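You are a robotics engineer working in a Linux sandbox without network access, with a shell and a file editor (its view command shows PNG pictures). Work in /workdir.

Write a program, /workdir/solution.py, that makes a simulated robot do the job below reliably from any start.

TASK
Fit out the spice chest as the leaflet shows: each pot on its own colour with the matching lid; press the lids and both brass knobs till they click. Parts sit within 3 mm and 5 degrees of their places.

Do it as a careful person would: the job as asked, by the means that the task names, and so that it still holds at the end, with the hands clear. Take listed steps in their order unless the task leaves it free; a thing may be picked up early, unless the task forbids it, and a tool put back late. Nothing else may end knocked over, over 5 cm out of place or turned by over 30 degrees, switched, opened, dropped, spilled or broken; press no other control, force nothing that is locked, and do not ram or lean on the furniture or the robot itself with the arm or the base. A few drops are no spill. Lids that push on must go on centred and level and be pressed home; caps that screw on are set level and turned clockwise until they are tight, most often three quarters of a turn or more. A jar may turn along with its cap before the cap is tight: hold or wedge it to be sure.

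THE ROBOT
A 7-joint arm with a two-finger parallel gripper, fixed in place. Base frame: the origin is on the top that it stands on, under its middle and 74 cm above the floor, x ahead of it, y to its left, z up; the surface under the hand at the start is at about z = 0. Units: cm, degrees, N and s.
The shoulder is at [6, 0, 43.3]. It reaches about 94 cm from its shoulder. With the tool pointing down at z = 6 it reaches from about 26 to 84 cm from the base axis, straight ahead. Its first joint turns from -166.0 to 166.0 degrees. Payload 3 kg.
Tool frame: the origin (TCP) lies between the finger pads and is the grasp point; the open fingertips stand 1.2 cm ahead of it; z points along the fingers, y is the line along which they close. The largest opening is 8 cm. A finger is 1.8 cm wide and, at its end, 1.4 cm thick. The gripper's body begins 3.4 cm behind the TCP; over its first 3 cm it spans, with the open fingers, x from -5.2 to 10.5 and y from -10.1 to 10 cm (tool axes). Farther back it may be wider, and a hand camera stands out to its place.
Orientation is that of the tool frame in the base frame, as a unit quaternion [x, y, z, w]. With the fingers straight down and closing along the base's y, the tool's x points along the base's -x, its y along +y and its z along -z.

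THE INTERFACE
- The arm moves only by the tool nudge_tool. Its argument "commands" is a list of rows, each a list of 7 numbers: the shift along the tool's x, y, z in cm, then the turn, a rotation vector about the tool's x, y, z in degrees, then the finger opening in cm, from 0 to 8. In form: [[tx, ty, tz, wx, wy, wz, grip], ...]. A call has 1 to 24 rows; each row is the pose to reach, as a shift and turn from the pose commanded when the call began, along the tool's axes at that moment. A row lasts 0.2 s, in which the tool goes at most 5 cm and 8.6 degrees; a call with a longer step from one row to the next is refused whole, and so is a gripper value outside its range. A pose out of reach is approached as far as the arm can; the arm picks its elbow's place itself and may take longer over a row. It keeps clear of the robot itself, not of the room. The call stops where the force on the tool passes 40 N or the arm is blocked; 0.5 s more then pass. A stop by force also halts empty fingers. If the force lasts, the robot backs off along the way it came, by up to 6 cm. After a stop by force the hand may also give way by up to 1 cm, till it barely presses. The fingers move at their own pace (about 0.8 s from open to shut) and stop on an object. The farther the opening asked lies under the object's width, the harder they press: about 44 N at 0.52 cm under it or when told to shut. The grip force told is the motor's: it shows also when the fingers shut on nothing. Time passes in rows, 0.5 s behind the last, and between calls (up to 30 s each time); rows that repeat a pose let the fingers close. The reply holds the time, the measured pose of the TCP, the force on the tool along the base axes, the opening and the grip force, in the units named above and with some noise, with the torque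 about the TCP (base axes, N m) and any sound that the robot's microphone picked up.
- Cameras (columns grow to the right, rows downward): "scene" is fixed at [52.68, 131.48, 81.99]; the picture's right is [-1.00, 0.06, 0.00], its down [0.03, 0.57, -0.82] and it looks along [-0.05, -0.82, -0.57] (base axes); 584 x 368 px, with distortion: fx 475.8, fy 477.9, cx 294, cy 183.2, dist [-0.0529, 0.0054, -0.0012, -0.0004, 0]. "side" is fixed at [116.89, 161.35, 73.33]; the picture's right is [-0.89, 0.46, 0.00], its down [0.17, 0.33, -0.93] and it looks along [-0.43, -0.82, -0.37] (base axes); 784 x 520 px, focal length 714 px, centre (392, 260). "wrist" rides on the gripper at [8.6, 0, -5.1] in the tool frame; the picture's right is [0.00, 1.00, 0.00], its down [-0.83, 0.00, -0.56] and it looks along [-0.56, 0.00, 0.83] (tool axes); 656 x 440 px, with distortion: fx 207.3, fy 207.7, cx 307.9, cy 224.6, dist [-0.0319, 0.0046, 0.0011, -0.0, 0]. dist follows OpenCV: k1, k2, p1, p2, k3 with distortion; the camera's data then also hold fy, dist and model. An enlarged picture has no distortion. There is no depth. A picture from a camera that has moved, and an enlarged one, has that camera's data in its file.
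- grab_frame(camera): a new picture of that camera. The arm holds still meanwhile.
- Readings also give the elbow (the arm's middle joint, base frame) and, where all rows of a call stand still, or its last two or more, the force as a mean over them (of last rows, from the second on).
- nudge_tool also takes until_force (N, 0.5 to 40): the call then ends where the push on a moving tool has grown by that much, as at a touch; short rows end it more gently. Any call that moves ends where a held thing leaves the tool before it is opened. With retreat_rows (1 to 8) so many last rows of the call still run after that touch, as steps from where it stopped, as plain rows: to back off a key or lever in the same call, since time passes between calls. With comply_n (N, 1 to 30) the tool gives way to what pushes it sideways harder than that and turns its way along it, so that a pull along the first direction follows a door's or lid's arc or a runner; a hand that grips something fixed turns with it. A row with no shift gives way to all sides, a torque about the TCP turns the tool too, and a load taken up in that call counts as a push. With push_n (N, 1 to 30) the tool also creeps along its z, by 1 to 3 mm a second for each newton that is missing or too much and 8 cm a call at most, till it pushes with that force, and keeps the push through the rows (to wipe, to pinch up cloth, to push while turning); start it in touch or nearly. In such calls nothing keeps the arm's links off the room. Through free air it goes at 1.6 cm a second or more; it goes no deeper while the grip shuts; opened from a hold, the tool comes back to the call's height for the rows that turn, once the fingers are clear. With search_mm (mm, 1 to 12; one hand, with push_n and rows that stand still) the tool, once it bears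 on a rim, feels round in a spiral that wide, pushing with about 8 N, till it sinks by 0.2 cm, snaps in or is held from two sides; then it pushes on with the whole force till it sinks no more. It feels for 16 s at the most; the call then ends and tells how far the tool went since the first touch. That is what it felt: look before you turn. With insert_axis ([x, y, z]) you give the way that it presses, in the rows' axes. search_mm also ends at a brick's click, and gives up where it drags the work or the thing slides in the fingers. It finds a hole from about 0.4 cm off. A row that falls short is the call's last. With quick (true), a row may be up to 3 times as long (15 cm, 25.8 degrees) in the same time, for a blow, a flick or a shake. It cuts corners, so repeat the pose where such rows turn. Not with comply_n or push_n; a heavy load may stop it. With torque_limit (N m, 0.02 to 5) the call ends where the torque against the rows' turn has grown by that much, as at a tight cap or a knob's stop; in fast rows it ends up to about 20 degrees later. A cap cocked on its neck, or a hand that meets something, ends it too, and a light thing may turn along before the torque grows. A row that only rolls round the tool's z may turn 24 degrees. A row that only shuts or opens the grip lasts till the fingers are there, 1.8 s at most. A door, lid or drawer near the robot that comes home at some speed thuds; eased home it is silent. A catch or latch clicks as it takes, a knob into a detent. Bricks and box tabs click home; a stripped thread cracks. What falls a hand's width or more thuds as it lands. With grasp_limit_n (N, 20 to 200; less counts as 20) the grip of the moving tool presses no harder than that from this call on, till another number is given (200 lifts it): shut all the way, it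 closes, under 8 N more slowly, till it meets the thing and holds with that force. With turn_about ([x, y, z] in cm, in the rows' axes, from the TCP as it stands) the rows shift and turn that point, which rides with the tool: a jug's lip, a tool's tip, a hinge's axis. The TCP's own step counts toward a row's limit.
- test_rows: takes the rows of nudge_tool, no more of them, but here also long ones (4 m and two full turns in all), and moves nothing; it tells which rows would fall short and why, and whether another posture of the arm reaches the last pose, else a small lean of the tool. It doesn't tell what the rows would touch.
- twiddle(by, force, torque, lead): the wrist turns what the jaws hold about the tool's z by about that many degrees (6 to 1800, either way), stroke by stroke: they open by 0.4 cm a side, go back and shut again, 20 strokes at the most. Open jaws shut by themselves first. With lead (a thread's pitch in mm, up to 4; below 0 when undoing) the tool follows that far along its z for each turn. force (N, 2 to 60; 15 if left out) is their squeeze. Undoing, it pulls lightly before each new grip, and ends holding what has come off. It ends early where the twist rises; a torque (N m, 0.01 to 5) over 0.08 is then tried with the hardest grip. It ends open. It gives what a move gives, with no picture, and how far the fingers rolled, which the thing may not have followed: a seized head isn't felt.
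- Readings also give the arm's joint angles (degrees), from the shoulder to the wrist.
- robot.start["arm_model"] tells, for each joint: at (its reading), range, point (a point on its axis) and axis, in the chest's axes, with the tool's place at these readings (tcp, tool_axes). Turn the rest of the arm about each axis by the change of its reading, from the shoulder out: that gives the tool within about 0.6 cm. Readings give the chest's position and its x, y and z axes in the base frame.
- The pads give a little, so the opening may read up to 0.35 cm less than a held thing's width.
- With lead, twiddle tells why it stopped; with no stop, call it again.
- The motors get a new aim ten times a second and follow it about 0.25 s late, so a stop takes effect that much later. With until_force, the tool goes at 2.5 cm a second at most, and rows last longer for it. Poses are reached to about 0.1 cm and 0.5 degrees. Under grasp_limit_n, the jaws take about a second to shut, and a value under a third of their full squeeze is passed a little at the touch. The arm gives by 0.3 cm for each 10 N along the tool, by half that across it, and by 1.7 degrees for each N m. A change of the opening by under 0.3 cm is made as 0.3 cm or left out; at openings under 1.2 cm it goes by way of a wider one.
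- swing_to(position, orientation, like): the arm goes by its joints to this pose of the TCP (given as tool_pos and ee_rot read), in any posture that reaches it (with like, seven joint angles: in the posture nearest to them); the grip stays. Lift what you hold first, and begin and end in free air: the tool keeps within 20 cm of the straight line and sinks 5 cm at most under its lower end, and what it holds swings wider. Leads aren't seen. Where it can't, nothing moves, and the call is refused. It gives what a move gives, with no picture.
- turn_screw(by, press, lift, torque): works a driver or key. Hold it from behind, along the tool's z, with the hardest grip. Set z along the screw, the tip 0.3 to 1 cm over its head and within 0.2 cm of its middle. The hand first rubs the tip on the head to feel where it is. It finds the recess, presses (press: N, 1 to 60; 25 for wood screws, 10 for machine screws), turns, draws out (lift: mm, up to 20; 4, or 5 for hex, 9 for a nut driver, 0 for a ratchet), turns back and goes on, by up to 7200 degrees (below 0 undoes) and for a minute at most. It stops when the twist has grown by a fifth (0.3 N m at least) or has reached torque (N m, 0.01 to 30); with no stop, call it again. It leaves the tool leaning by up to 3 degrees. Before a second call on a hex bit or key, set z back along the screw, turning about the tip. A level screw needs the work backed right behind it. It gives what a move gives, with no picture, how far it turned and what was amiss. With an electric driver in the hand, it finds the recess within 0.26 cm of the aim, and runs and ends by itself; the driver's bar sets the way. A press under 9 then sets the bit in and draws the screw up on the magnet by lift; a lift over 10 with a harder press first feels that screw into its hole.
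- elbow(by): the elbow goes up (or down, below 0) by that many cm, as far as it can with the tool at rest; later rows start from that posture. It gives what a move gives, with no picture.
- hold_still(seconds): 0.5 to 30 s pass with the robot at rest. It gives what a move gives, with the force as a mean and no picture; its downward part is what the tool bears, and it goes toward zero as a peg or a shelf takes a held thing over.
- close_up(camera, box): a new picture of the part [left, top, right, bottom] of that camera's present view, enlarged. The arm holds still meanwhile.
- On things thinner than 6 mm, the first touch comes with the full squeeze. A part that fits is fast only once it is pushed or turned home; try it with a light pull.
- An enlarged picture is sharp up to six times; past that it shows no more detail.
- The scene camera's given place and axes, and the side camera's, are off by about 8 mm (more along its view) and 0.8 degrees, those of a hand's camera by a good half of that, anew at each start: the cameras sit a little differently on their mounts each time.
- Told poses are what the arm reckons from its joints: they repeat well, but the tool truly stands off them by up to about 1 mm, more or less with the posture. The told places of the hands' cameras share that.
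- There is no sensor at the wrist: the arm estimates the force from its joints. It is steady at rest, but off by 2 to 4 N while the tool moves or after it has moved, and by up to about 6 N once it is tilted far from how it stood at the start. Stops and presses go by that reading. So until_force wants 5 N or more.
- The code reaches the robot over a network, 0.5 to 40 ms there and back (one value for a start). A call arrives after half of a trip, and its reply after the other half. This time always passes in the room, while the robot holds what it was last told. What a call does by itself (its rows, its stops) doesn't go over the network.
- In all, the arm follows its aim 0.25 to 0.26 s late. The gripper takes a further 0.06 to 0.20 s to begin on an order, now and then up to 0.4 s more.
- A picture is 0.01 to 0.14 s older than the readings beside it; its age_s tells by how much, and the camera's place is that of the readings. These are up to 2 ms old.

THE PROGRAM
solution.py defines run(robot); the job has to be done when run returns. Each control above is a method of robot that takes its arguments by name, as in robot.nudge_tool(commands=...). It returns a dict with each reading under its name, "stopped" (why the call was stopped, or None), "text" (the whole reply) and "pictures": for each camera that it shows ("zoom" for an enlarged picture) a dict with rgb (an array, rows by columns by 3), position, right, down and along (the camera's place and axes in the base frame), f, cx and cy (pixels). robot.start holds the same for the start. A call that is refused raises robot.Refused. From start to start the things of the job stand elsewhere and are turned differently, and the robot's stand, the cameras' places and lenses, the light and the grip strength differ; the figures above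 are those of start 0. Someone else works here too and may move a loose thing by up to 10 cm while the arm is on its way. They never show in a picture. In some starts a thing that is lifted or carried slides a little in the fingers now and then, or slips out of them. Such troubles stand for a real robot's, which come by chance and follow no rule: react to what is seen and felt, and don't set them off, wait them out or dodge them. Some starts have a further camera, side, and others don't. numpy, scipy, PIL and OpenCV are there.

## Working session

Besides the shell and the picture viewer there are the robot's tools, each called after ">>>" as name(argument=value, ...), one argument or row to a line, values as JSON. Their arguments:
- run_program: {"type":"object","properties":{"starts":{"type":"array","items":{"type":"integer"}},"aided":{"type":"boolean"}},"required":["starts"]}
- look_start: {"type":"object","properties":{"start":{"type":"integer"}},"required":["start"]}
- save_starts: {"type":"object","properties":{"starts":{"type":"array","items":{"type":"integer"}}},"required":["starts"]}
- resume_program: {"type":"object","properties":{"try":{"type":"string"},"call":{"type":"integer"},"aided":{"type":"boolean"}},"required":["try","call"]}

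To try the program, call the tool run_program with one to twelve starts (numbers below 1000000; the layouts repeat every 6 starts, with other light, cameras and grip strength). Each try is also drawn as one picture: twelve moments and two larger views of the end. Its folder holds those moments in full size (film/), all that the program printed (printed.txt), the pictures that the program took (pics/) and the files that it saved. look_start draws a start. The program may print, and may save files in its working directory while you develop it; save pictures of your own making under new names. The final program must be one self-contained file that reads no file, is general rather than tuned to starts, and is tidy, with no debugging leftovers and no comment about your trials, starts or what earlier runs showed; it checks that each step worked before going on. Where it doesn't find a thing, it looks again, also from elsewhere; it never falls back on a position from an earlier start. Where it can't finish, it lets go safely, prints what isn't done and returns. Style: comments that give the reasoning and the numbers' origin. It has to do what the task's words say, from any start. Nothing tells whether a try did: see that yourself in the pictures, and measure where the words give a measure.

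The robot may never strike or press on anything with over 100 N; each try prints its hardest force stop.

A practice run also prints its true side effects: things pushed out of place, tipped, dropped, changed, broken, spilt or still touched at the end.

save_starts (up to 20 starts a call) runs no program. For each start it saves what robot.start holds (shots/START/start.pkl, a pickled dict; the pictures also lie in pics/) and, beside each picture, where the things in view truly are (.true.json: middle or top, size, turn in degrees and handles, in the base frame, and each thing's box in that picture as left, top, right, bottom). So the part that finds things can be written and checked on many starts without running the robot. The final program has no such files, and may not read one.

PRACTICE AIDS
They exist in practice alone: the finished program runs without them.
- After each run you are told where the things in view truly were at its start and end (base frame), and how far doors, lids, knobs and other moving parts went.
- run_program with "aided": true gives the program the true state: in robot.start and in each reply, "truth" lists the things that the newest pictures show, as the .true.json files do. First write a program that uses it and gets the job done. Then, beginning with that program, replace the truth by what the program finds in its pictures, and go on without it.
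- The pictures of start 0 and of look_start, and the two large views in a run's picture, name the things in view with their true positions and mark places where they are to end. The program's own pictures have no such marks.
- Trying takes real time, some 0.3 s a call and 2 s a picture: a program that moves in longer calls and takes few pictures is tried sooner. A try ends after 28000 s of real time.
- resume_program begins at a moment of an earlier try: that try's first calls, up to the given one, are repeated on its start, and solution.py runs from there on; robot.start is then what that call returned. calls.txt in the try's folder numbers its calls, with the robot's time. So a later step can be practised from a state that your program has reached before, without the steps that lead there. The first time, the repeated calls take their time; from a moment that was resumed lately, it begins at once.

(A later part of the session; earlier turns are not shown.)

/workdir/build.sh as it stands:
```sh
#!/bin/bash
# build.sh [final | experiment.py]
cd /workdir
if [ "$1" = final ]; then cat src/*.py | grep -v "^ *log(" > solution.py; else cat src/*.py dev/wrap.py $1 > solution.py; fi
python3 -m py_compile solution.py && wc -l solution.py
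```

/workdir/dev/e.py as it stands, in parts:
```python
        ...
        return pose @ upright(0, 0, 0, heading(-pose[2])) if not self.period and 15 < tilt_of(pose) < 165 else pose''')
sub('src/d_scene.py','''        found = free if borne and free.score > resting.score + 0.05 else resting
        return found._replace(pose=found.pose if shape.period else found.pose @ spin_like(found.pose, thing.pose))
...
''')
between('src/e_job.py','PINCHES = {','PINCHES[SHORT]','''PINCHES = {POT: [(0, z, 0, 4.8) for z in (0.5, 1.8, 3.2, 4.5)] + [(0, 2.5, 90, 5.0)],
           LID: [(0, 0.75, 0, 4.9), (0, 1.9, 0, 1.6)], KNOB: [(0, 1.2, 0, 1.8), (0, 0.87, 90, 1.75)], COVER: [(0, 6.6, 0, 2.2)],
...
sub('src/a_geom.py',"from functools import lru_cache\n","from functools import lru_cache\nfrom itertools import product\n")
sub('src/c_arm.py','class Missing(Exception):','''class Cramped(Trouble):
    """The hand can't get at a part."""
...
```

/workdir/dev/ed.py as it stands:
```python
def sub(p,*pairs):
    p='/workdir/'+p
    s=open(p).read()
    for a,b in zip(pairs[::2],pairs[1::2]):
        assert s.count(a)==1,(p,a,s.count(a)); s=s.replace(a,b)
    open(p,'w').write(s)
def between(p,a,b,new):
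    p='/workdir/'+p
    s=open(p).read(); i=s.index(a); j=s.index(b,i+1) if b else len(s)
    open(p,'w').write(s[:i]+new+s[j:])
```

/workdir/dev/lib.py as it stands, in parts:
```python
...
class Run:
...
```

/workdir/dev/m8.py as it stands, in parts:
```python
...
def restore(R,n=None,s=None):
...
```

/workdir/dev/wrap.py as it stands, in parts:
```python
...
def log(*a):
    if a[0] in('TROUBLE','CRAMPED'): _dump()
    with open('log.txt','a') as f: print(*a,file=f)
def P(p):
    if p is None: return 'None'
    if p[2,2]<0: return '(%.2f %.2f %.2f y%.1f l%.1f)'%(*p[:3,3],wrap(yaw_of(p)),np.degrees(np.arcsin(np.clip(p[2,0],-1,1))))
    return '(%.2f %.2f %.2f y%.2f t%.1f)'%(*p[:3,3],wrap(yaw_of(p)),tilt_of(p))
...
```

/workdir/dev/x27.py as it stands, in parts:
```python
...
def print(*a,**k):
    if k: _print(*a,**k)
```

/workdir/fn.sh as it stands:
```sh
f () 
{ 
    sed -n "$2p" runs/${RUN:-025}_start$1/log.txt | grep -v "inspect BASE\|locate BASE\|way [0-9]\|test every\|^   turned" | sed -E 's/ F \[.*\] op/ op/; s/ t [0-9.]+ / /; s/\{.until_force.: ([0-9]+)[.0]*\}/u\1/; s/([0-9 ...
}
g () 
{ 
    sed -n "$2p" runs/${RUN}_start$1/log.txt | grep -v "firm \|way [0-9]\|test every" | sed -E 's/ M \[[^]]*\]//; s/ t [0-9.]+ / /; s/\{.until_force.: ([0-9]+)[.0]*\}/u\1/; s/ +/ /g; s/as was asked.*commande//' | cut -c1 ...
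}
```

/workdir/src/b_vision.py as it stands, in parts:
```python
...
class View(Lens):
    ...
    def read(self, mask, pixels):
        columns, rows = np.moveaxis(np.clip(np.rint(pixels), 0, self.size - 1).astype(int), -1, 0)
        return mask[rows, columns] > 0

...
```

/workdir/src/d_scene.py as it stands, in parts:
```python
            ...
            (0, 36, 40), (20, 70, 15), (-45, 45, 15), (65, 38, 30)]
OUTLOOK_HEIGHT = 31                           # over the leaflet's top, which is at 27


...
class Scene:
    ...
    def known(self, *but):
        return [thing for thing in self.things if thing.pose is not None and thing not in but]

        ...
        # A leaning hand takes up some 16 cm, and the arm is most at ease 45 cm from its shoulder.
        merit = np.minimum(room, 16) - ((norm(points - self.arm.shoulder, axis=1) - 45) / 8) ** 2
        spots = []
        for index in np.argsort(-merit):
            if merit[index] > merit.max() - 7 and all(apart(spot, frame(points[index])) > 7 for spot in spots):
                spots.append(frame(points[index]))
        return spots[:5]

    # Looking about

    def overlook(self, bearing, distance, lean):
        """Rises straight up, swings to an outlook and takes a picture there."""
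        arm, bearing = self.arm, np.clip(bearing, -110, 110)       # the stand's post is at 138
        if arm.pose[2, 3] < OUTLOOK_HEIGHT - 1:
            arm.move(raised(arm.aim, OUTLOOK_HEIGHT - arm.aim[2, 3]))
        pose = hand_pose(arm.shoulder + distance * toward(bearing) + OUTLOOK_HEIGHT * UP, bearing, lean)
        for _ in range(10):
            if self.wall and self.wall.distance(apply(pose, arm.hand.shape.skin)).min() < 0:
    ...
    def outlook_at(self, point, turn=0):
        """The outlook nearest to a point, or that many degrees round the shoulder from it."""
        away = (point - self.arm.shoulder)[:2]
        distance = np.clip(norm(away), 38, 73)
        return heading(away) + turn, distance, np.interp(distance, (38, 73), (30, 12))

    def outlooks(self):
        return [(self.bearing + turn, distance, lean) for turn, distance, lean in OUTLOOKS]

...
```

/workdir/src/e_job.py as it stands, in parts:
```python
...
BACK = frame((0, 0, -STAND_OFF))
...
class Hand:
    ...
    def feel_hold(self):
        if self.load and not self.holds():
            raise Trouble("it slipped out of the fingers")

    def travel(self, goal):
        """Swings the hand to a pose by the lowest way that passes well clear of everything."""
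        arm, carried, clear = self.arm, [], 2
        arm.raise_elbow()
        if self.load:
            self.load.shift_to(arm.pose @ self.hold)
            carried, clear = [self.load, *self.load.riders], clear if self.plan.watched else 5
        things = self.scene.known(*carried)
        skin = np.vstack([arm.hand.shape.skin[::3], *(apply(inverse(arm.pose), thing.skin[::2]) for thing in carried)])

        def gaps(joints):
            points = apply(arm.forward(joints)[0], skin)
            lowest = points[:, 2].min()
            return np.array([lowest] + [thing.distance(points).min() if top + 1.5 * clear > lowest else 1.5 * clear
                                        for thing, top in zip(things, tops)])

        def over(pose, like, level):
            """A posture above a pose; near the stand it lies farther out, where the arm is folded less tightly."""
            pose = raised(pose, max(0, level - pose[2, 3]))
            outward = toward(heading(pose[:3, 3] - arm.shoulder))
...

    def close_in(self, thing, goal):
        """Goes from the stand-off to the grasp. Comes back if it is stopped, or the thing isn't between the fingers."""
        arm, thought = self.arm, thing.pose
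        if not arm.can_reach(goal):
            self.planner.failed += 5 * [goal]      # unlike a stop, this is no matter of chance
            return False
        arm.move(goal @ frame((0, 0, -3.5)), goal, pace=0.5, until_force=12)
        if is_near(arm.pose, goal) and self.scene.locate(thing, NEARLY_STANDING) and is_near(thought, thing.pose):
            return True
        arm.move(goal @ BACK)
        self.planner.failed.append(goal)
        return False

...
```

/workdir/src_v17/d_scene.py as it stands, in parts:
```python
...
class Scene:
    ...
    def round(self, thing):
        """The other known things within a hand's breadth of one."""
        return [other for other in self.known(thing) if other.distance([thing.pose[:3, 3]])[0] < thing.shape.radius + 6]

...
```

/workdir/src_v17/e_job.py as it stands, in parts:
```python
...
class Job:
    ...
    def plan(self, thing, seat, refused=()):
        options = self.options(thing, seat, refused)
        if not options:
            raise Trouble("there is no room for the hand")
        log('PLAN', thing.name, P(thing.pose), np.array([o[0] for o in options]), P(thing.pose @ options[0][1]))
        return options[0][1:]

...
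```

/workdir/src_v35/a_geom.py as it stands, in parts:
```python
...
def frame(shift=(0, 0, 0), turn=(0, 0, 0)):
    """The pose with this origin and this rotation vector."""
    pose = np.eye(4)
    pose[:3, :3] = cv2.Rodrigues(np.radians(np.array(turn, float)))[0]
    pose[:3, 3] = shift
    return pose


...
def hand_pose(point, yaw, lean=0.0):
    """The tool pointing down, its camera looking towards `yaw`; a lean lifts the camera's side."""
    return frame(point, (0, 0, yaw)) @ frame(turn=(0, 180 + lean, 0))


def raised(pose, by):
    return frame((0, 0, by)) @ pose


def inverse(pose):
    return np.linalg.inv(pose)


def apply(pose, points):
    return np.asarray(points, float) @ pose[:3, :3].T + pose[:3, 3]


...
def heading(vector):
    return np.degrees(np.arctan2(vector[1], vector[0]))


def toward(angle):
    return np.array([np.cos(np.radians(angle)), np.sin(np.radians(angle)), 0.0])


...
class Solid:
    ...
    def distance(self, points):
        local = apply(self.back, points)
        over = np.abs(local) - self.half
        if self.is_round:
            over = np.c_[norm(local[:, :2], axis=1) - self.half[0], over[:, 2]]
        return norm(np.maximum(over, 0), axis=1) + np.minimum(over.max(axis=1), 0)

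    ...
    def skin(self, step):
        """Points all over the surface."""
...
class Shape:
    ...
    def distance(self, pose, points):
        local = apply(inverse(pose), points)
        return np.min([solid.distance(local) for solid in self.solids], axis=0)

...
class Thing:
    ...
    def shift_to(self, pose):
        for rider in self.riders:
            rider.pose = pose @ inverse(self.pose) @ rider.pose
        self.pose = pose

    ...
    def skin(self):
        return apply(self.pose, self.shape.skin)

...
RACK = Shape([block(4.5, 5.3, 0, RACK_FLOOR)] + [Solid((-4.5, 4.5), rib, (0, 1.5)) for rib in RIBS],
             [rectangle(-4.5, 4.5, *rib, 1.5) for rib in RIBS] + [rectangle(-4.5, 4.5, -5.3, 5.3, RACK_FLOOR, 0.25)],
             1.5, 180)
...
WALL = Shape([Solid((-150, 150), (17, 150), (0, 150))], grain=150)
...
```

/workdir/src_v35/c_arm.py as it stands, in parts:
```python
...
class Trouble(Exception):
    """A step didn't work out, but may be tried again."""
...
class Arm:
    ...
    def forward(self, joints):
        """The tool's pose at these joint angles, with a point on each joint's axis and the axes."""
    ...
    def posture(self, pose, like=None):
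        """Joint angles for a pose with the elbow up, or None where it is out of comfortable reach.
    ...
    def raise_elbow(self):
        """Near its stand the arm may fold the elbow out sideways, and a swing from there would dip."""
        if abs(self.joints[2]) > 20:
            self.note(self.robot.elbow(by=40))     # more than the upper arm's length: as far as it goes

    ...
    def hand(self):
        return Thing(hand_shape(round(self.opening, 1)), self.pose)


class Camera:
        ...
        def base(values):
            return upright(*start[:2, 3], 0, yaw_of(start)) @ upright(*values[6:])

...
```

>>> run_program(
  starts=[66,67,68,69,70,71],
  aided=true,
)

```text
start 66: the program ran to its end; ended at 634 s after 443 calls; force stops 0; side effects: none; picture: runs/040_start66/film.png
truly, at the start (base frame, cm): teak chest base middle [50.6, 21.3, 3.0], turned -138.0 degrees; long divider middle [49.4, -14.1, 2.1], turned -144.0 degrees; short divider middle [44.7, -7.6, 2.1], turned -144.0 degrees; short divider middle [47.0, -10.8, 2.1], turned -144.0 degrees; brown spice pot middle [83.3, 31.0, 2.5], turned -164.0 degrees; red spice pot middle [76.9, 23.7, 2.5], turned -171.0 degrees; yellow spice pot middle [59.3, 40.9, 2.5], turned -132.0 degrees; green spice pot middle [68.7, 30.7, 2.5], turned -132.0 degrees; black spice pot middle [67.2, 43.1, 2.5], turned -133.0 degrees; chest cover middle [63.6, 7.5, 3.9], turned -134.0 degrees; white spice pot middle [57.6, 54.1, 2.5], turned -165.0 degrees; red pot lid middle [21.1, 0.2, 1.1], turned -111.0 degrees; brown pot lid middle [29.5, 23.9, 1.1], turned -163.0 degrees; white pot lid middle [30.0, -2.4, 1.1], turned -136.0 degrees; green pot lid middle [26.7, 6.8, 1.1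], turned -140.0 degrees; black pot lid middle [37.3, 5.7, 1.1], turned -169.0 degrees
truly, at the end (base frame, cm): teak chest base middle [50.5, 21.2, 3.0], turned -138.0 degrees; long divider middle [50.5, 21.3, 3.6], turned -138.0 degrees; short divider middle [53.0, 23.4, 3.6], turned -48.0 degrees; short divider middle [48.1, 19.1, 3.6], turned -48.0 degrees; brown spice pot middle [83.3, 31.0, 2.5], turned -164.0 degrees; red spice pot middle [76.9, 23.7, 2.5], turned -171.0 degrees; yellow spice pot middle [59.3, 40.9, 2.5], turned -132.0 degrees; green spice pot middle [68.7, 30.7, 2.5], turned -132.0 degrees; black spice pot middle [67.2, 43.1, 2.5], turned -133.0 degrees; chest cover middle [50.5, 21.2, 8.1], turned -138.0 degrees; white spice pot middle [57.6, 54.1, 2.5], turned -165.0 degrees; red pot lid middle [20.9, -0.4, 1.1], turned -114.0 degrees; brown pot lid middle [29.5, 23.9, 1.1], turned -163.0 degrees; white pot lid middle [30.0, -2.4, 1.1], turned -136.0 degrees; green pot lid middle [26.9, 6.7, 1.1], turned -139.0 degrees; black pot lid middle [37.3, 5.7, 1.1], turned -169.0 degrees

start 67: the program ran to its end; ended at 682 s after 407 calls; force stops 0; side effects: none; picture: runs/040_start67/film.png
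truly, at the start (base frame, cm): teak chest base middle [40.4, -20.5, 3.0], turned -179.0 degrees; long divider middle [21.1, -41.3, 2.1], turned -178.0 degrees; short divider middle [20.7, -33.3, 2.1], turned -178.0 degrees; short divider middle [20.9, -37.3, 2.1], turned -178.0 degrees; brown spice pot middle [78.9, -31.6, 2.5], turned -164.0 degrees; red spice pot middle [69.9, -31.3, 2.5], turned -166.0 degrees; yellow spice pot middle [56.0, -3.0, 2.5], turned -161.0 degrees; green spice pot middle [60.8, -16.1, 2.5], turned 178.0 degrees; black spice pot middle [68.7, -9.9, 2.5], turned -179.0 degrees; chest cover middle [50.7, -38.2, 3.9], turned 180.0 degrees; white spice pot middle [79.6, -15.2, 2.5], turned 153.0 degrees; red pot lid middle [17.1, -6.3, 1.1], turned -171.0 degrees; brown pot lid middle [28.5, -5.9, 1.1], turned 174.0 degrees; white pot lid middle [10.6, -27.4, 1.1], turned -167.0 degrees; green pot lid middle [17.7, -14.6, 1.1], turned -143.0 degrees; black pot lid middle [20.8, -23.9, 1.1], turned -174.0 degrees
truly, at the end (base frame, cm): teak chest base middle [40.4, -20.4, 3.0], turned -179.0 degrees; long divider middle [40.4, -20.4, 3.6], turned -179.0 degrees; short divider middle [37.2, -20.5, 3.6], turned 91.0 degrees; short divider middle [43.7, -20.3, 3.6], turned -89.0 degrees; brown spice pot middle [78.9, -31.6, 2.5], turned -164.0 degrees; red spice pot middle [69.9, -31.3, 2.5], turned -166.0 degrees; yellow spice pot middle [56.0, -3.0, 2.5], turned -161.0 degrees; green spice pot middle [60.8, -16.1, 2.5], turned 178.0 degrees; black spice pot middle [68.7, -9.9, 2.5], turned -179.0 degrees; chest cover middle [40.5, -20.4, 8.1], turned -179.0 degrees; white spice pot middle [79.6, -15.2, 2.5], turned 153.0 degrees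; red pot lid middle [17.1, -6.3, 1.1], turned -171.0 degrees; brown pot lid middle [28.5, -5.9, 1.1], turned 174.0 degrees; white pot lid middle [10.6, -27.4, 1.1], turned -167.0 degrees; green pot lid middle [17.7, -14.6, 1.1], turned -143.0 degrees; black pot lid middle [20.8, -23.9, 1.1], turned -174.0 degrees

start 68: the program ran to its end; ended at 706 s after 525 calls; force stops 0; side effects: none; picture: runs/040_start68/film.png
truly, at the start (base frame, cm): teak chest base middle [49.7, 20.6, 3.0], turned -141.0 degrees; long divider middle [42.4, -12.4, 2.1], turned -148.0 degrees; short divider middle [38.2, -5.6, 2.1], turned -148.0 degrees; short divider middle [40.3, -9.0, 2.1], turned -148.0 degrees; brown spice pot middle [79.6, 41.7, 2.5], turned -165.0 degrees; red spice pot middle [76.7, 25.5, 2.5], turned -120.0 degrees; yellow spice pot middle [60.1, 39.8, 2.5], turned -133.0 degrees; green spice pot middle [64.1, 33.3, 2.5], turned -148.0 degrees; black spice pot middle [53.0, 47.9, 2.5], turned -105.0 degrees; chest cover middle [64.9, 7.9, 3.9], turned -137.0 degrees; white spice pot middle [61.2, 54.8, 2.5], turned -130.0 degrees; red pot lid middle [19.4, 0.3, 1.1], turned -148.0 degrees; brown pot lid middle [31.9, 26.0, 1.1], turned -164.0 degrees; white pot lid middle [33.4, -0.2, 1.1], turned -124.0 degrees; green pot lid middle [20.1, 11.2, 1.1], turned -170.0 degrees; black pot lid middle [36.9, 6.3, 1.1], turned -131.0 degrees
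truly, at the end (base frame, cm): teak chest base middle [49.7, 20.6, 3.0], turned -141.0 degrees; long divider middle [49.7, 20.6, 3.6], turned -141.0 degrees; short divider middle [52.2, 22.6, 3.6], turned -51.0 degrees; short divider middle [47.2, 18.5, 3.6], turned -51.0 degrees; brown spice pot middle [79.6, 41.7, 2.5], turned -165.0 degrees; red spice pot middle [76.7, 25.5, 2.5], turned -120.0 degrees; yellow spice pot middle [60.1, 39.8, 2.5], turned -133.0 degrees; green spice pot middle [64.1, 33.3, 2.5], turned -148.0 degrees; black spice pot middle [53.0, 47.9, 2.5], turned -105.0 degrees; chest cover middle [49.7, 20.6, 8.1], turned -141.0 degrees; white spice pot middle [61.2, 54.8, 2.5], turned -130.0 degrees; red pot lid middle [19.4, 0.3, 1.1], turned -148.0 degrees; brown pot lid middle [31.9, 26.0, 1.1], turned -164.0 degrees; white pot lid middle [33.4, -0.2, 1.1], turned -124.0 degrees; green pot lid middle [20.1, 11.2, 1.1], turned -170.0 degrees; black pot lid middle [36.9, 6.3, 1.1], turned -131.0 degrees

start 69: the program ran to its end; ended at 827 s after 509 calls; force stops 0; side effects: none; picture: runs/040_start69/film.png
truly, at the start (base frame, cm): teak chest base middle [48.1, 20.8, 3.0], turned -139.0 degrees; long divider middle [41.9, -13.7, 2.1], turned -136.0 degrees; short divider middle [36.3, -7.9, 2.1], turned -136.0 degrees; short divider middle [39.1, -10.8, 2.1], turned -136.0 degrees; brown spice pot middle [82.6, 31.8, 2.5], turned -140.0 degrees; red spice pot middle [70.9, 38.0, 2.5], turned -140.0 degrees; yellow spice pot middle [47.2, 38.0, 2.5], turned -134.0 degrees; green spice pot middle [61.4, 37.5, 2.5], turned -125.0 degrees; black spice pot middle [56.8, 49.2, 2.5], turned -113.0 degrees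; chest cover middle [65.3, 7.7, 3.9], turned -133.0 degrees; white spice pot middle [72.2, 54.4, 2.5], turned -159.0 degrees; red pot lid middle [20.4, -1.9, 1.1], turned -111.0 degrees; brown pot lid middle [30.8, 11.2, 1.1], turned -125.0 degrees; white pot lid middle [33.6, 0.0, 1.1], turned -136.0 degrees; green pot lid middle [27.2, 21.6, 1.1], turned -156.0 degrees; black pot lid middle [38.7, 4.4, 1.1], turned -135.0 degrees
truly, at the end (base frame, cm): teak chest base middle [48.1, 20.8, 3.0], turned -139.0 degrees; long divider middle [48.1, 20.8, 3.6], turned -139.0 degrees; short divider middle [50.5, 23.0, 3.6], turned -48.0 degrees; short divider middle [45.7, 18.7, 3.6], turned -49.0 degrees; brown spice pot middle [82.6, 31.8, 2.5], turned -140.0 degrees; red spice pot middle [70.9, 38.0, 2.5], turned -140.0 degrees; yellow spice pot middle [47.2, 38.0, 2.5], turned -134.0 degrees; green spice pot middle [61.4, 37.5, 2.5], turned -125.0 degrees; black spice pot middle [56.8, 49.2, 2.5], turned -113.0 degrees; chest cover middle [48.1, 20.9, 8.1], turned -139.0 degrees; white spice pot middle [72.2, 54.4, 2.5], turned -159.0 degrees; red pot lid middle [20.4, -1.9, 1.1], turned -111.0 degrees; brown pot lid middle [30.8, 11.2, 1.1], turned -125.0 degrees; white pot lid middle [33.6, 0.0, 1.1], turned -136.0 degrees; green pot lid middle [27.2, 21.6, 1.1], turned -156.0 degrees; black pot lid middle [38.7, 4.4, 1.1], turned -135.0 degrees

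start 70: the program ran to its end; ended at 782 s after 487 calls; force stops 0; side effects: none; picture: runs/040_start70/film.png
truly, at the start (base frame, cm): teak chest base middle [48.8, 20.3, 3.0], turned -135.0 degrees; long divider middle [42.1, -13.3, 2.1], turned -145.0 degrees; short divider middle [37.5, -6.7, 2.1], turned -145.0 degrees; short divider middle [39.8, -10.0, 2.1], turned -145.0 degrees; brown spice pot middle [77.8, 45.0, 2.5], turned -119.0 degrees; red spice pot middle [73.4, 36.2, 2.5], turned -104.0 degrees; yellow spice pot middle [53.2, 41.7, 2.5], turned -144.0 degrees; green spice pot middle [59.4, 37.9, 2.5], turned -135.0 degrees; black spice pot middle [67.0, 41.4, 2.5], turned -138.0 degrees; chest cover middle [63.3, 10.5, 3.9], turned -139.0 degrees; white spice pot middle [64.1, 50.7, 2.5], turned -134.0 degrees; red pot lid middle [18.6, 14.1, 1.1], turned -167.0 degrees; brown pot lid middle [35.6, 26.7, 1.1], turned -168.0 degrees; white pot lid middle [32.6, 0.2, 1.1], turned -131.0 degrees; green pot lid middle [24.9, 3.1, 1.1], turned -113.0 degrees; black pot lid middle [39.3, 4.2, 1.1], turned -132.0 degrees
truly, at the end (base frame, cm): teak chest base middle [48.8, 20.3, 3.0], turned -135.0 degrees; long divider middle [48.8, 20.3, 3.6], turned -135.0 degrees; short divider middle [51.1, 22.6, 3.6], turned -45.0 degrees; short divider middle [46.5, 18.0, 3.6], turned -45.0 degrees; brown spice pot middle [77.8, 45.0, 2.5], turned -119.0 degrees; red spice pot middle [73.4, 36.2, 2.5], turned -104.0 degrees; yellow spice pot middle [53.2, 41.7, 2.5], turned -144.0 degrees; green spice pot middle [59.4, 37.9, 2.5], turned -135.0 degrees; black spice pot middle [67.0, 41.4, 2.5], turned -138.0 degrees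; chest cover middle [48.8, 20.3, 8.1], turned -135.0 degrees; white spice pot middle [64.1, 50.7, 2.5], turned -134.0 degrees; red pot lid middle [18.6, 14.1, 1.1], turned -167.0 degrees; brown pot lid middle [35.6, 26.7, 1.1], turned -168.0 degrees; white pot lid middle [32.6, 0.2, 1.1], turned -131.0 degrees; green pot lid middle [24.9, 3.1, 1.1], turned -113.0 degrees; black pot lid middle [39.3, 4.2, 1.1], turned -132.0 degrees

start 71: the program ran to its end; ended at 567 s after 411 calls; force stops 0; side effects: none; picture: runs/040_start71/film.png
truly, at the start (base frame, cm): teak chest base middle [50.2, -18.6, 3.0], turned 172.0 degrees; long divider middle [21.8, -40.3, 2.1], turned -176.0 degrees; short divider middle [21.2, -32.4, 2.1], turned -176.0 degrees; short divider middle [21.5, -36.3, 2.1], turned -176.0 degrees; brown spice pot middle [82.3, -26.1, 2.5], turned 176.0 degrees; red spice pot middle [76.1, -35.4, 2.5], turned -160.0 degrees; yellow spice pot middle [69.5, -8.9, 2.5], turned -171.0 degrees; green spice pot middle [72.5, -24.1, 2.5], turned 179.0 degrees; black spice pot middle [78.5, -11.7, 2.5], turned -160.0 degrees; chest cover middle [54.4, -38.8, 3.9], turned 171.0 degrees; white spice pot middle [86.9, -5.5, 2.5], turned -176.0 degrees; red pot lid middle [23.1, -7.7, 1.1], turned -169.0 degrees; brown pot lid middle [38.4, -3.2, 1.1], turned -143.0 degrees; white pot lid middle [22.6, -25.3, 1.1], turned -164.0 degrees; green pot lid middle [22.9, -15.9, 1.1], turned 164.0 degrees; black pot lid middle [29.8, -22.9, 1.1], turned 180.0 degrees
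truly, at the end (base frame, cm): teak chest base middle [50.2, -18.6, 3.0], turned 172.0 degrees; long divider middle [50.2, -18.6, 3.6], turned 172.0 degrees; short divider middle [47.0, -18.2, 3.6], turned -98.0 degrees; short divider middle [53.4, -19.1, 3.6], turned -98.0 degrees; brown spice pot middle [82.3, -26.1, 2.5], turned 176.0 degrees; red spice pot middle [76.1, -35.4, 2.5], turned -160.0 degrees; yellow spice pot middle [69.5, -8.9, 2.5], turned -171.0 degrees; green spice pot middle [72.5, -24.1, 2.5], turned 179.0 degrees; black spice pot middle [78.5, -11.7, 2.5], turned -160.0 degrees; chest cover middle [50.2, -18.6, 8.1], turned 172.0 degrees; white spice pot middle [86.9, -5.5, 2.5], turned -176.0 degrees; red pot lid middle [23.1, -7.7, 1.1], turned -169.0 degrees; brown pot lid middle [38.4, -3.2, 1.1], turned -143.0 degrees; white pot lid middle [22.6, -25.3, 1.1], turned -164.0 degrees; green pot lid middle [22.9, -15.9, 1.1], turned 164.0 degrees; black pot lid middle [29.8, -22.9, 1.1], turned 180.0 degrees
```

```bash
cd /workdir; for s in 66 67 68 69 70 71; do echo == $s; grep "^DROP\|^TROUBLE\|^RESULT\|^SUMMARY\|^CRAMPED\|^SEATED.*knob\|Traceback\|^NOTE" runs/040_start$s/log.txt | cut -c1-62 | sed 's/ (.*//' | uniq -c | tr -s ' ' | tr '\n' ';'; echo; done
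```

```text
== 66
 1 DROP first knob f0.00; 1 TROUBLE first knob it slipped out of the fingers; 1 SEATED first knob [ 0.11 0.12 0. 0. -0. -0. ]; 1 DROP second knob f0.00; 2 TROUBLE second knob it slipped out of the fingers; 1 SEATED second knob [-0.14 0.18 0. 0. -0. -0. ]; 1 SUMMARY [('first knob', True),;
== 67
 1 DROP first knob f0.71; 1 TROUBLE first knob it slipped out of the fingers; 1 SEATED first knob [ 0.38 0.02 0. 0. -0. 0. ]; 1 DROP second knob f0.96; 1 TROUBLE second knob it slipped out of the fingers; 10 TROUBLE second knob there is no clear way; 1 RESULT second knob STUCK; 1 SUMMARY [('first knob', True),;
== 68
 1 DROP first knob f0.00; 3 TROUBLE first knob it slipped out of the fingers; 1 SEATED first knob [ 0.15 0.15 0. 0. -0. 0.01]; 1 DROP second knob f0.00; 1 TROUBLE second knob it slipped out of the fingers; 1 SEATED second knob [-0.17 0.05 0. -0. 0. -0. ]; 1 SUMMARY [('first knob', True),;
== 69
 1 DROP first knob f0.00; 2 TROUBLE first knob it slipped out of the fingers; 1 SEATED first knob [0.09 0.09 0. 0. 0. 0. ]; 1 TROUBLE second knob the fingers can't get round it; 1 DROP second knob f0.09; 1 TROUBLE second knob it slipped out of the fingers; 1 CRAMPED second knob; 1 TROUBLE second knob there is no room for the hand; 8 TROUBLE second knob there is no clear way; 1 RESULT second knob STUCK; 1 SUMMARY [('first knob', True),;
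== 70
 1 DROP first knob f0.00; 1 TROUBLE first knob it slipped out of the fingers; 1 SEATED first knob [ 0.11 -0.04 0. 0. 0. 0.01]; 1 DROP second knob f0.04; 1 TROUBLE second knob it slipped out of the fingers; 1 SEATED second knob [-0.05 -0. 0. 0. -0. -0. ]; 1 SUMMARY [('first knob', True),;
== 71
 1 DROP first knob f0.87; 1 TROUBLE first knob it slipped out of the fingers; 1 SEATED first knob [ 0.01 0.04 0. 0. -0. -0. ]; 1 DROP second knob f0.17; 1 TROUBLE second knob it slipped out of the fingers; 1 SEATED second knob [-0.14 -0.06 0. -0. 0. -0. ]; 1 SUMMARY [('first knob', True),;
```

```bash
cd /workdir; export RUN=040; . ./fn.sh; for s in 67 69; do echo == $s; n=$(grep -n "^DROP second" runs/040_start$s/log.txt | head -1 | cut -d: -f1); f $s $n,$((n+150)) 150 | grep -v "inspect\|follow_rack\|locate COVER\|nudge\|RACK\|same v" | awk '/no clear way/{c++} c<3' | tail -22; done
```

```text
== 67
DROP second knob f0.9 (-4.2 -26.0 11.7 y16.1 t57.7) #326
TROUBLE second knob it slipped out of the fingers (-5.7 -27.3 12.8 y-128.7 l72.3) 0.0
 #330 swing 0 (40.4 -20.5 31.0 y-31.0 l28.9) op 0.0 34.9 [-36 2 6 133 0 74 0] 
 #333 swing 0 (20.6 -37.3 31.0 y-68.6 l28.7) op 0.0 34.9 [-54 2 -14 133 1 74 -1] 
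 #336 swing 0 (-6.9 -35.6 31.0 y-109.9 l29.8) op 0.0 35.1 [-73 -1 -37 136 0 74 0] 
FALLEN (-8.1 -31.2 0.9 h40 e-0 t90) s0.6 v1.00
FALLEN (-8.1 -31.2 0.9 h40 e-0 t90) s0.6 v1.00
 #351 elbow 0 {'by': 40} (-6.9 -35.6 31.0 y-109.8 l29.8) op 0.0 35.0 {'out of reach, approached as far as the arm can': 'row 1'}
 #352 swing 0 (-6.9 -35.6 31.0 y-109.8 l29.8) op 0.0 34.5 [-73 -1 -37 136 0 74 0] 
FALLEN (-8.1 -31.2 0.9 h40 e-0 t90) s0.6 v1.00
PLAN second knob (-8.7 -31.7 0.8 y39.8 l-90.0) 43.1 (4.2 -43.0 0.8 y-180.0 t90.0) (3.3 -43.0 1.4 y-90.0 l-6.0) (-8.0 -31.2 1.4 y129.8 l-6.0)
 #357 elbow 0 {'by': 40} (-6.9 -35.6 31.0 y-109.8 l29.8) op 3.0 0.0 {'out of reach, approached as far as the arm can': 'row 1'}
 #358 swing 0 (-7.6 -31.7 8.4 y129.6 l-5.9) op 3.0 0.2 [-96 26 -11 158 12 0 113] 
 fit v188 locate KNOB (-8.7 -31.8 0.8 y39.9 l-90.0) s0.8 v1.0 d [-0.0 -0.0 0.0 0.6 0.0 0. ]
 #366 swing 0 (3.4 -43.0 8.4 y-90.5 l-6.3) op 1.7 44.7 [-94 31 1 148 1 -5 -4] 
PLAN second knob (4.1 -43.1 0.8 y-178.7 l-90.0) 9.5 (34.4 -38.0 0.2 y120.0 t15.0) (34.6 -38.4 1.8 y120.0 l-27.0) (2.7 -43.1 1.6 y-178.7 l48.0)
 #375 swing 0 (-2.4 -43.3 6.3 y-178.9 l48.2) op 3.0 0.1 [-114 42 0 124 55 56 17] 
 fit v192 locate KNOB (4.2 -43.1 0.9 y179.9 l-89.9) s0.8 v1.0 d [-0.0 0.0 -0.0 0.0 0.0 0. ]
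TROUBLE second knob there is no clear way (-2.4 -43.0 6.2 y179.9 l48.2) 1.65
TROUBLE second knob there is no clear way (-2.3 -43.1 13.3 y179.8 l48.0) 1.65
== 69
 #429 swing 0 (48.1 20.7 31.0 y26.2 l25.3) op 0.0 27.5 [ 26 10 1 122 0 74 0] 
 #432 swing 0 (42.1 -11.8 30.9 y-18.0 l30.1) op 0.0 27.6 [-10 0 -8 136 0 74 0] 
 #435 swing 0 (41.3 13.9 30.9 y21.5 l30.1) op 0.0 27.2 [ 10 0 12 136 0 74 0] 
 fit v233 review POT (47.0 37.8 0.0 y0.0 t0.0) s0.4 v1.0 d [-0.1 -0.1 -0. 0. -0. -0. ]
 fit v234 locate POT (47.1 37.9 0.0 y0.0 t0.0) s0.8 v1.0 d [ 0.0 0.0 0. 0. -0. 0. ]
FALLEN (40.6 14.3 6.3 h41 e6 t84) s0.7 v0.49
FALLEN (28.1 7.2 0.9 h-171 e0 t90) s0.5 v1.00
FALLEN (28.1 7.2 0.9 h-171 e0 t90) s0.5 v1.00
FALLEN (26.9 -8.1 0.6 h-88 e28 t62) s0.2 v0.37
 #454 swing 0 (43.4 6.3 30.9 y9.9 l30.1) op 0.0 27.1 [ 4 0 6 136 0 74 0] 
FALLEN (28.1 7.2 0.9 h-172 e-0 t90) s0.6 v1.00
PLAN second knob (28.9 7.3 0.8 y-171.6 l-90.0) 49.0 (51.6 -21.8 0.8 y-120.0 t90.0) (51.0 -22.7 1.6 y60.0 l24.0) (27.8 7.2 1.6 y8.4 l24.0)
 #459 swing 0 (30.6 7.6 8.0 y8.6 l24.1) op 3.1 0.0 [ 16 23 1 160 9 21 0] 
 fit v256 locate KNOB (28.9 7.3 0.9 y-171.4 t90.0) s0.8 v1.0 d [-0.0 0.0 0.0 0.1 -0.0 0. ]
 #467 swing 0 (33.6 8.6 9.9 y8.7 l24.1) op 1.6 34.7 [ 16 20 0 156 7 28 1] 
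 #468 swing 0 (51.1 -22.6 9.9 y60.0 l24.2) op 1.6 34.7 [-21 34 -3 127 -47 32 -40] 
 #469 swing 0 (51.0 -22.8 8.6 y60.0 l24.2) op 1.6 35.2 [-20 36 -3 126 -48 30 -39] 
PLAN second knob (51.5 -21.8 0.8 y-119.7 t90.0) 9.5 (54.4 -0.0 0.2 y-180.0 t15.0) (54.8 -0.0 1.7 y0.0 l45.0) (50.8 -23.0 1.6 y60.2 l-30.0)
 #478 swing 0 (49.1 -26.1 7.7 y60.2 l-29.9) op 3.0 0.2 [ -39 38 3 124 54 35 -147] 
 fit v260 locate KNOB (51.5 -21.8 0.8 y-119.5 l-90.0) s0.8 v1.0 d [ 0.0 -0.0 -0.0 -0.2 0.0 -0. ]
TROUBLE second knob there is no clear way (49.1 -26.0 7.7 y60.1 l-30.0) 1.67
TROUBLE second knob there is no clear way (49.1 -26.0 14.6 y60.1 l-30.0) 1.67
```

```bash
cd /workdir/dev; cat > n1.py <<'EOF'
from m8 import *
for r,n,goal in (('040_start67',2,hand_pose((34.6,-38.4,8.8),120,-27)),('040_start69',6,hand_pose((54.8,0,8.7),0,45))):
    job,S=restore(Run(r),n); arm=S.arm
    things=S.known(S.knobs[1]); skin=arm.hand.shape.skin[::3]
    def gaps(j):
        p=apply(arm.forward(j)[0],skin); return np.array([p[:,2].min()]+[t.distance(p).min() for t in things])
    names=['table']+[t.name or ('wall' if t.shape is WALL else 'rack' if t.shape is RACK else 'stand') for t in things]
    last=arm.posture(goal); print(r,P(arm.pose),arm.joints,last,P(S.leaflet.pose))
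    a,b=arm.posture(raised(arm.pose,24),arm.joints),arm.posture(raised(goal,22),last); print(a,b)
    G=np.array([gaps(j) for leg in ((arm.joints,a),(a,b),(b,last)) for j in np.linspace(*leg,7)])
    for i,nm in enumerate(names):
        if G[:,i].min()<5: print(nm,G[:,i].round(1))
EOF
python3 n1.py
```

```text
040_start67 (-2.40 -43.06 6.29 y179.9 l48.2) [-113.3   41.3   -0.8  124.4   56.4   55.4   15.9] [ -54.19   38.53    0.08  117.3     3.37   51.08 -176.86] (37.99 -50.39 -0.00 y170.89 t0.0)
[-117.4     6.31    0.62  134.3    44.14   72.38   36.67] [ -54.4    12.79    0.05  118.39    2.64   75.71 -175.6 ]
table [ 4.8  9.1 13.3 17.4 21.4 25.2 28.8 28.8 27.9 26.3 26.8 27.8 28.4 29.3 29.3 25.7 22.  18.3 14.7 11.   7.3]
wall [ 6.2  5.2  4.6  4.4  4.7  5.2  6.1  6.1  4.6  1.9  0.7  2.5  6.8 13.4 13.4 13.  12.7 12.6 12.7 13.  13.4]
040_start69 (49.13 -26.04 14.69 y60.1 l-30.0) [ -38.5   27.2    1.5  128.5   49.3   39.8 -140. ] [ 0.01 49.87  0.   97.33  0.   77.8  -0.  ] (73.43 1.14 0.00 y-135.08 t0.0)
[ -40.86   -1.04    0.56  127.74   33.22   63.72 -118.13] [  0.01  26.53   0.   100.17   0.    98.3   -0.  ]
wall [ 2.9  2.   1.4  1.2  1.4  2.   2.9  2.9  3.3  1.8  1.9  3.4  6.2 10.4 10.4 10.   9.8  9.7  9.8 10.  10.4]
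```

```bash
cd /workdir/dev; python3 - <<'EOF'
from ed import *
between('src/e_job.py','    def travel(self, goal):','    def close_in(','''    def travel(self, goal):
        carried, clear = [], CLEAR
        if self.load:
            self.load.shift_to(self.arm.pose @ self.hold)
            carried = [self.load, *self.load.riders]
            clear += 0 if self.plan.watched else 3         # it may hang otherwise than planned
        if not self.scene.travel(goal, carried, clear):
            self.feel_hold()
            self.planner.failed.append(goal @ inverse(BACK))
            raise Trouble("the way isn't clear")

''')
sub('src/d_scene.py','''    # Looking about
''','''    # Moving and looking about

    def travel(self, goal, carried=(), clear=CLEAR):
        """Swings the hand to a pose by the lowest way that keeps clear of everything. Tells whether it got there."""
        arm, things = self.arm, self.known(*carried)
        skin = np.vstack([arm.hand.shape.skin[::3], *(apply(inverse(arm.pose), thing.skin[::2]) for thing in carried)])
        last, tops = arm.posture(goal), [thing.skin[:, 2].max() for thing in things]
        if last is None:
            raise Trouble("it is out of reach")

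        def gaps(joints):
            points = apply(arm.forward(joints)[0], skin)
            lowest = points[:, 2].min()
            return np.array([lowest] + [thing.distance(points).min() if top + 1.5 * clear > lowest else 1.5 * clear
                                        for thing, top in zip(things, tops)])

        def over(pose, like, level, off_wall):
            """A posture above a pose; near the stand it lies farther out, where the arm is folded less tightly."""
            pose = raised(frame(-off_wall * self.wall.pose[:3, 1]) @ pose if self.wall else pose, level - pose[2, 3])
            outward = toward(heading(pose[:3, 3] - arm.shoulder))
            postures = (arm.posture(frame(out * outward) @ pose, like) for out in range(0, 20, 3))
            return next((joints for joints in postures if joints is not None and joints[3] < 158), None)

        arm.raise_elbow()
        # Where the way begins or ends close to something, it only must not come much closer.
        margins = np.minimum(clear, 0.7 * np.minimum(gaps(arm.joints), gaps(last)) - 0.1)
        for off_wall, level in product((0, 6, 12), (0, *range(10, 40, 3))):
            ends = [(pose, like) for pose, like in ((arm.pose, arm.joints), (goal, last)) if pose[2, 3] < level]
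            way = [arm.joints, *(over(*end, level, off_wall) for end in ends), last]
            if all(joints is not None for joints in way) and all(
                    (gaps(joints) > margins).all() for leg in zip(way, way[1:]) for joints in np.linspace(*leg, 25)):
                log('   way', level, off_wall)
                return all(arm.swing(arm.forward(joints)[0], joints) for joints in way[1:-1]) and arm.swing(goal, last)
        log('NOWAY', P(arm.pose), arm.joints, P(goal))
        return False
''','''        arm.raise_elbow()
        arm.swing(pose)
''','''        self.travel(pose)
''','''OUTLOOK_HEIGHT = 31 ''','''CLEAR = 2.0                                   # the gap that a swinging hand keeps
OUTLOOK_HEIGHT = 31 ''')
sub('src/c_arm.py','''        if abs(self.joints[2]) > 20:
''','''        _, _, axes = self.forward(self.joints)
        if abs(axes[3, 2]) > 0.25:                 # its axis is 15 degrees off level
''')
s=open('../src/d_scene.py').read()
a='CLEAR = 2.0                                   # the gap that a swinging hand keeps\n'; b="OUTLOOK_HEIGHT = 31                           # over the leaflet's top, which is at 27\n"
assert a+b in s; open('../src/d_scene.py','w').write(s.replace(a+b,b+a))
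EOF
cat > n1.py <<'EOF'
from m8 import *
def fake(arm):
    def swing(pose,j=None): arm.joints=arm.posture(pose) if j is None else j; arm.pose=arm.aim=pose; return True
    def move(pose,**k):
        j=arm.posture(pose,arm.joints); return swing(pose,j)
    arm.swing,arm.move=swing,move; arm.aim=arm.pose
for r,n,goal in (('040_start67',2,hand_pose((34.6,-38.4,8.8),120,-27)),('040_start69',5,hand_pose((54.8,0,8.7),0,45))):
    job,S=restore(Run(r),n); fake(S.arm); print(S.travel(goal,[S.knobs[1]],5))
W=Counter()
lib.log=lambda *a:W.update([a[1:]]) if a[0]!='NOWAY' else print(*a)
for s in range(66,72):
    job,S=restore(Run('040_start%d'%s),0); fake(S.arm); S.camera.look=lambda:0; S.bearing=heading(S.base.middle-S.arm.shoulder); t=time.time()
    O=S.outlooks()+[S.outlook_at(t.middle,k) for t in [S.rack,S.cover,S.leaflet] for k in (0,-20,20)]
    for i in np.random.default_rng(0).integers(len(O),size=80): S.overlook(*O[i])
    print(s,W,'%.0f s'%(time.time()-t)); W.clear()
EOF
python3 n1.py
```

```text
   way 16 6
True
   way 16 6
True
66 Counter({(0, 0): 78, (34, 6): 2}) 3 s
67 Counter({(0, 0): 77, (34, 6): 3}) 3 s
68 Counter({(0, 0): 78, (34, 6): 2}) 3 s
69 Counter({(0, 0): 78, (34, 6): 2}) 3 s
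70 Counter({(0, 0): 78, (34, 6): 2}) 3 s
71 Counter({(0, 0): 79, (34, 6): 1}) 3 s
```

```bash
cd /workdir; cp -r src src_v37; ./build.sh dev/x22.py
```

```text
2115 solution.py
```

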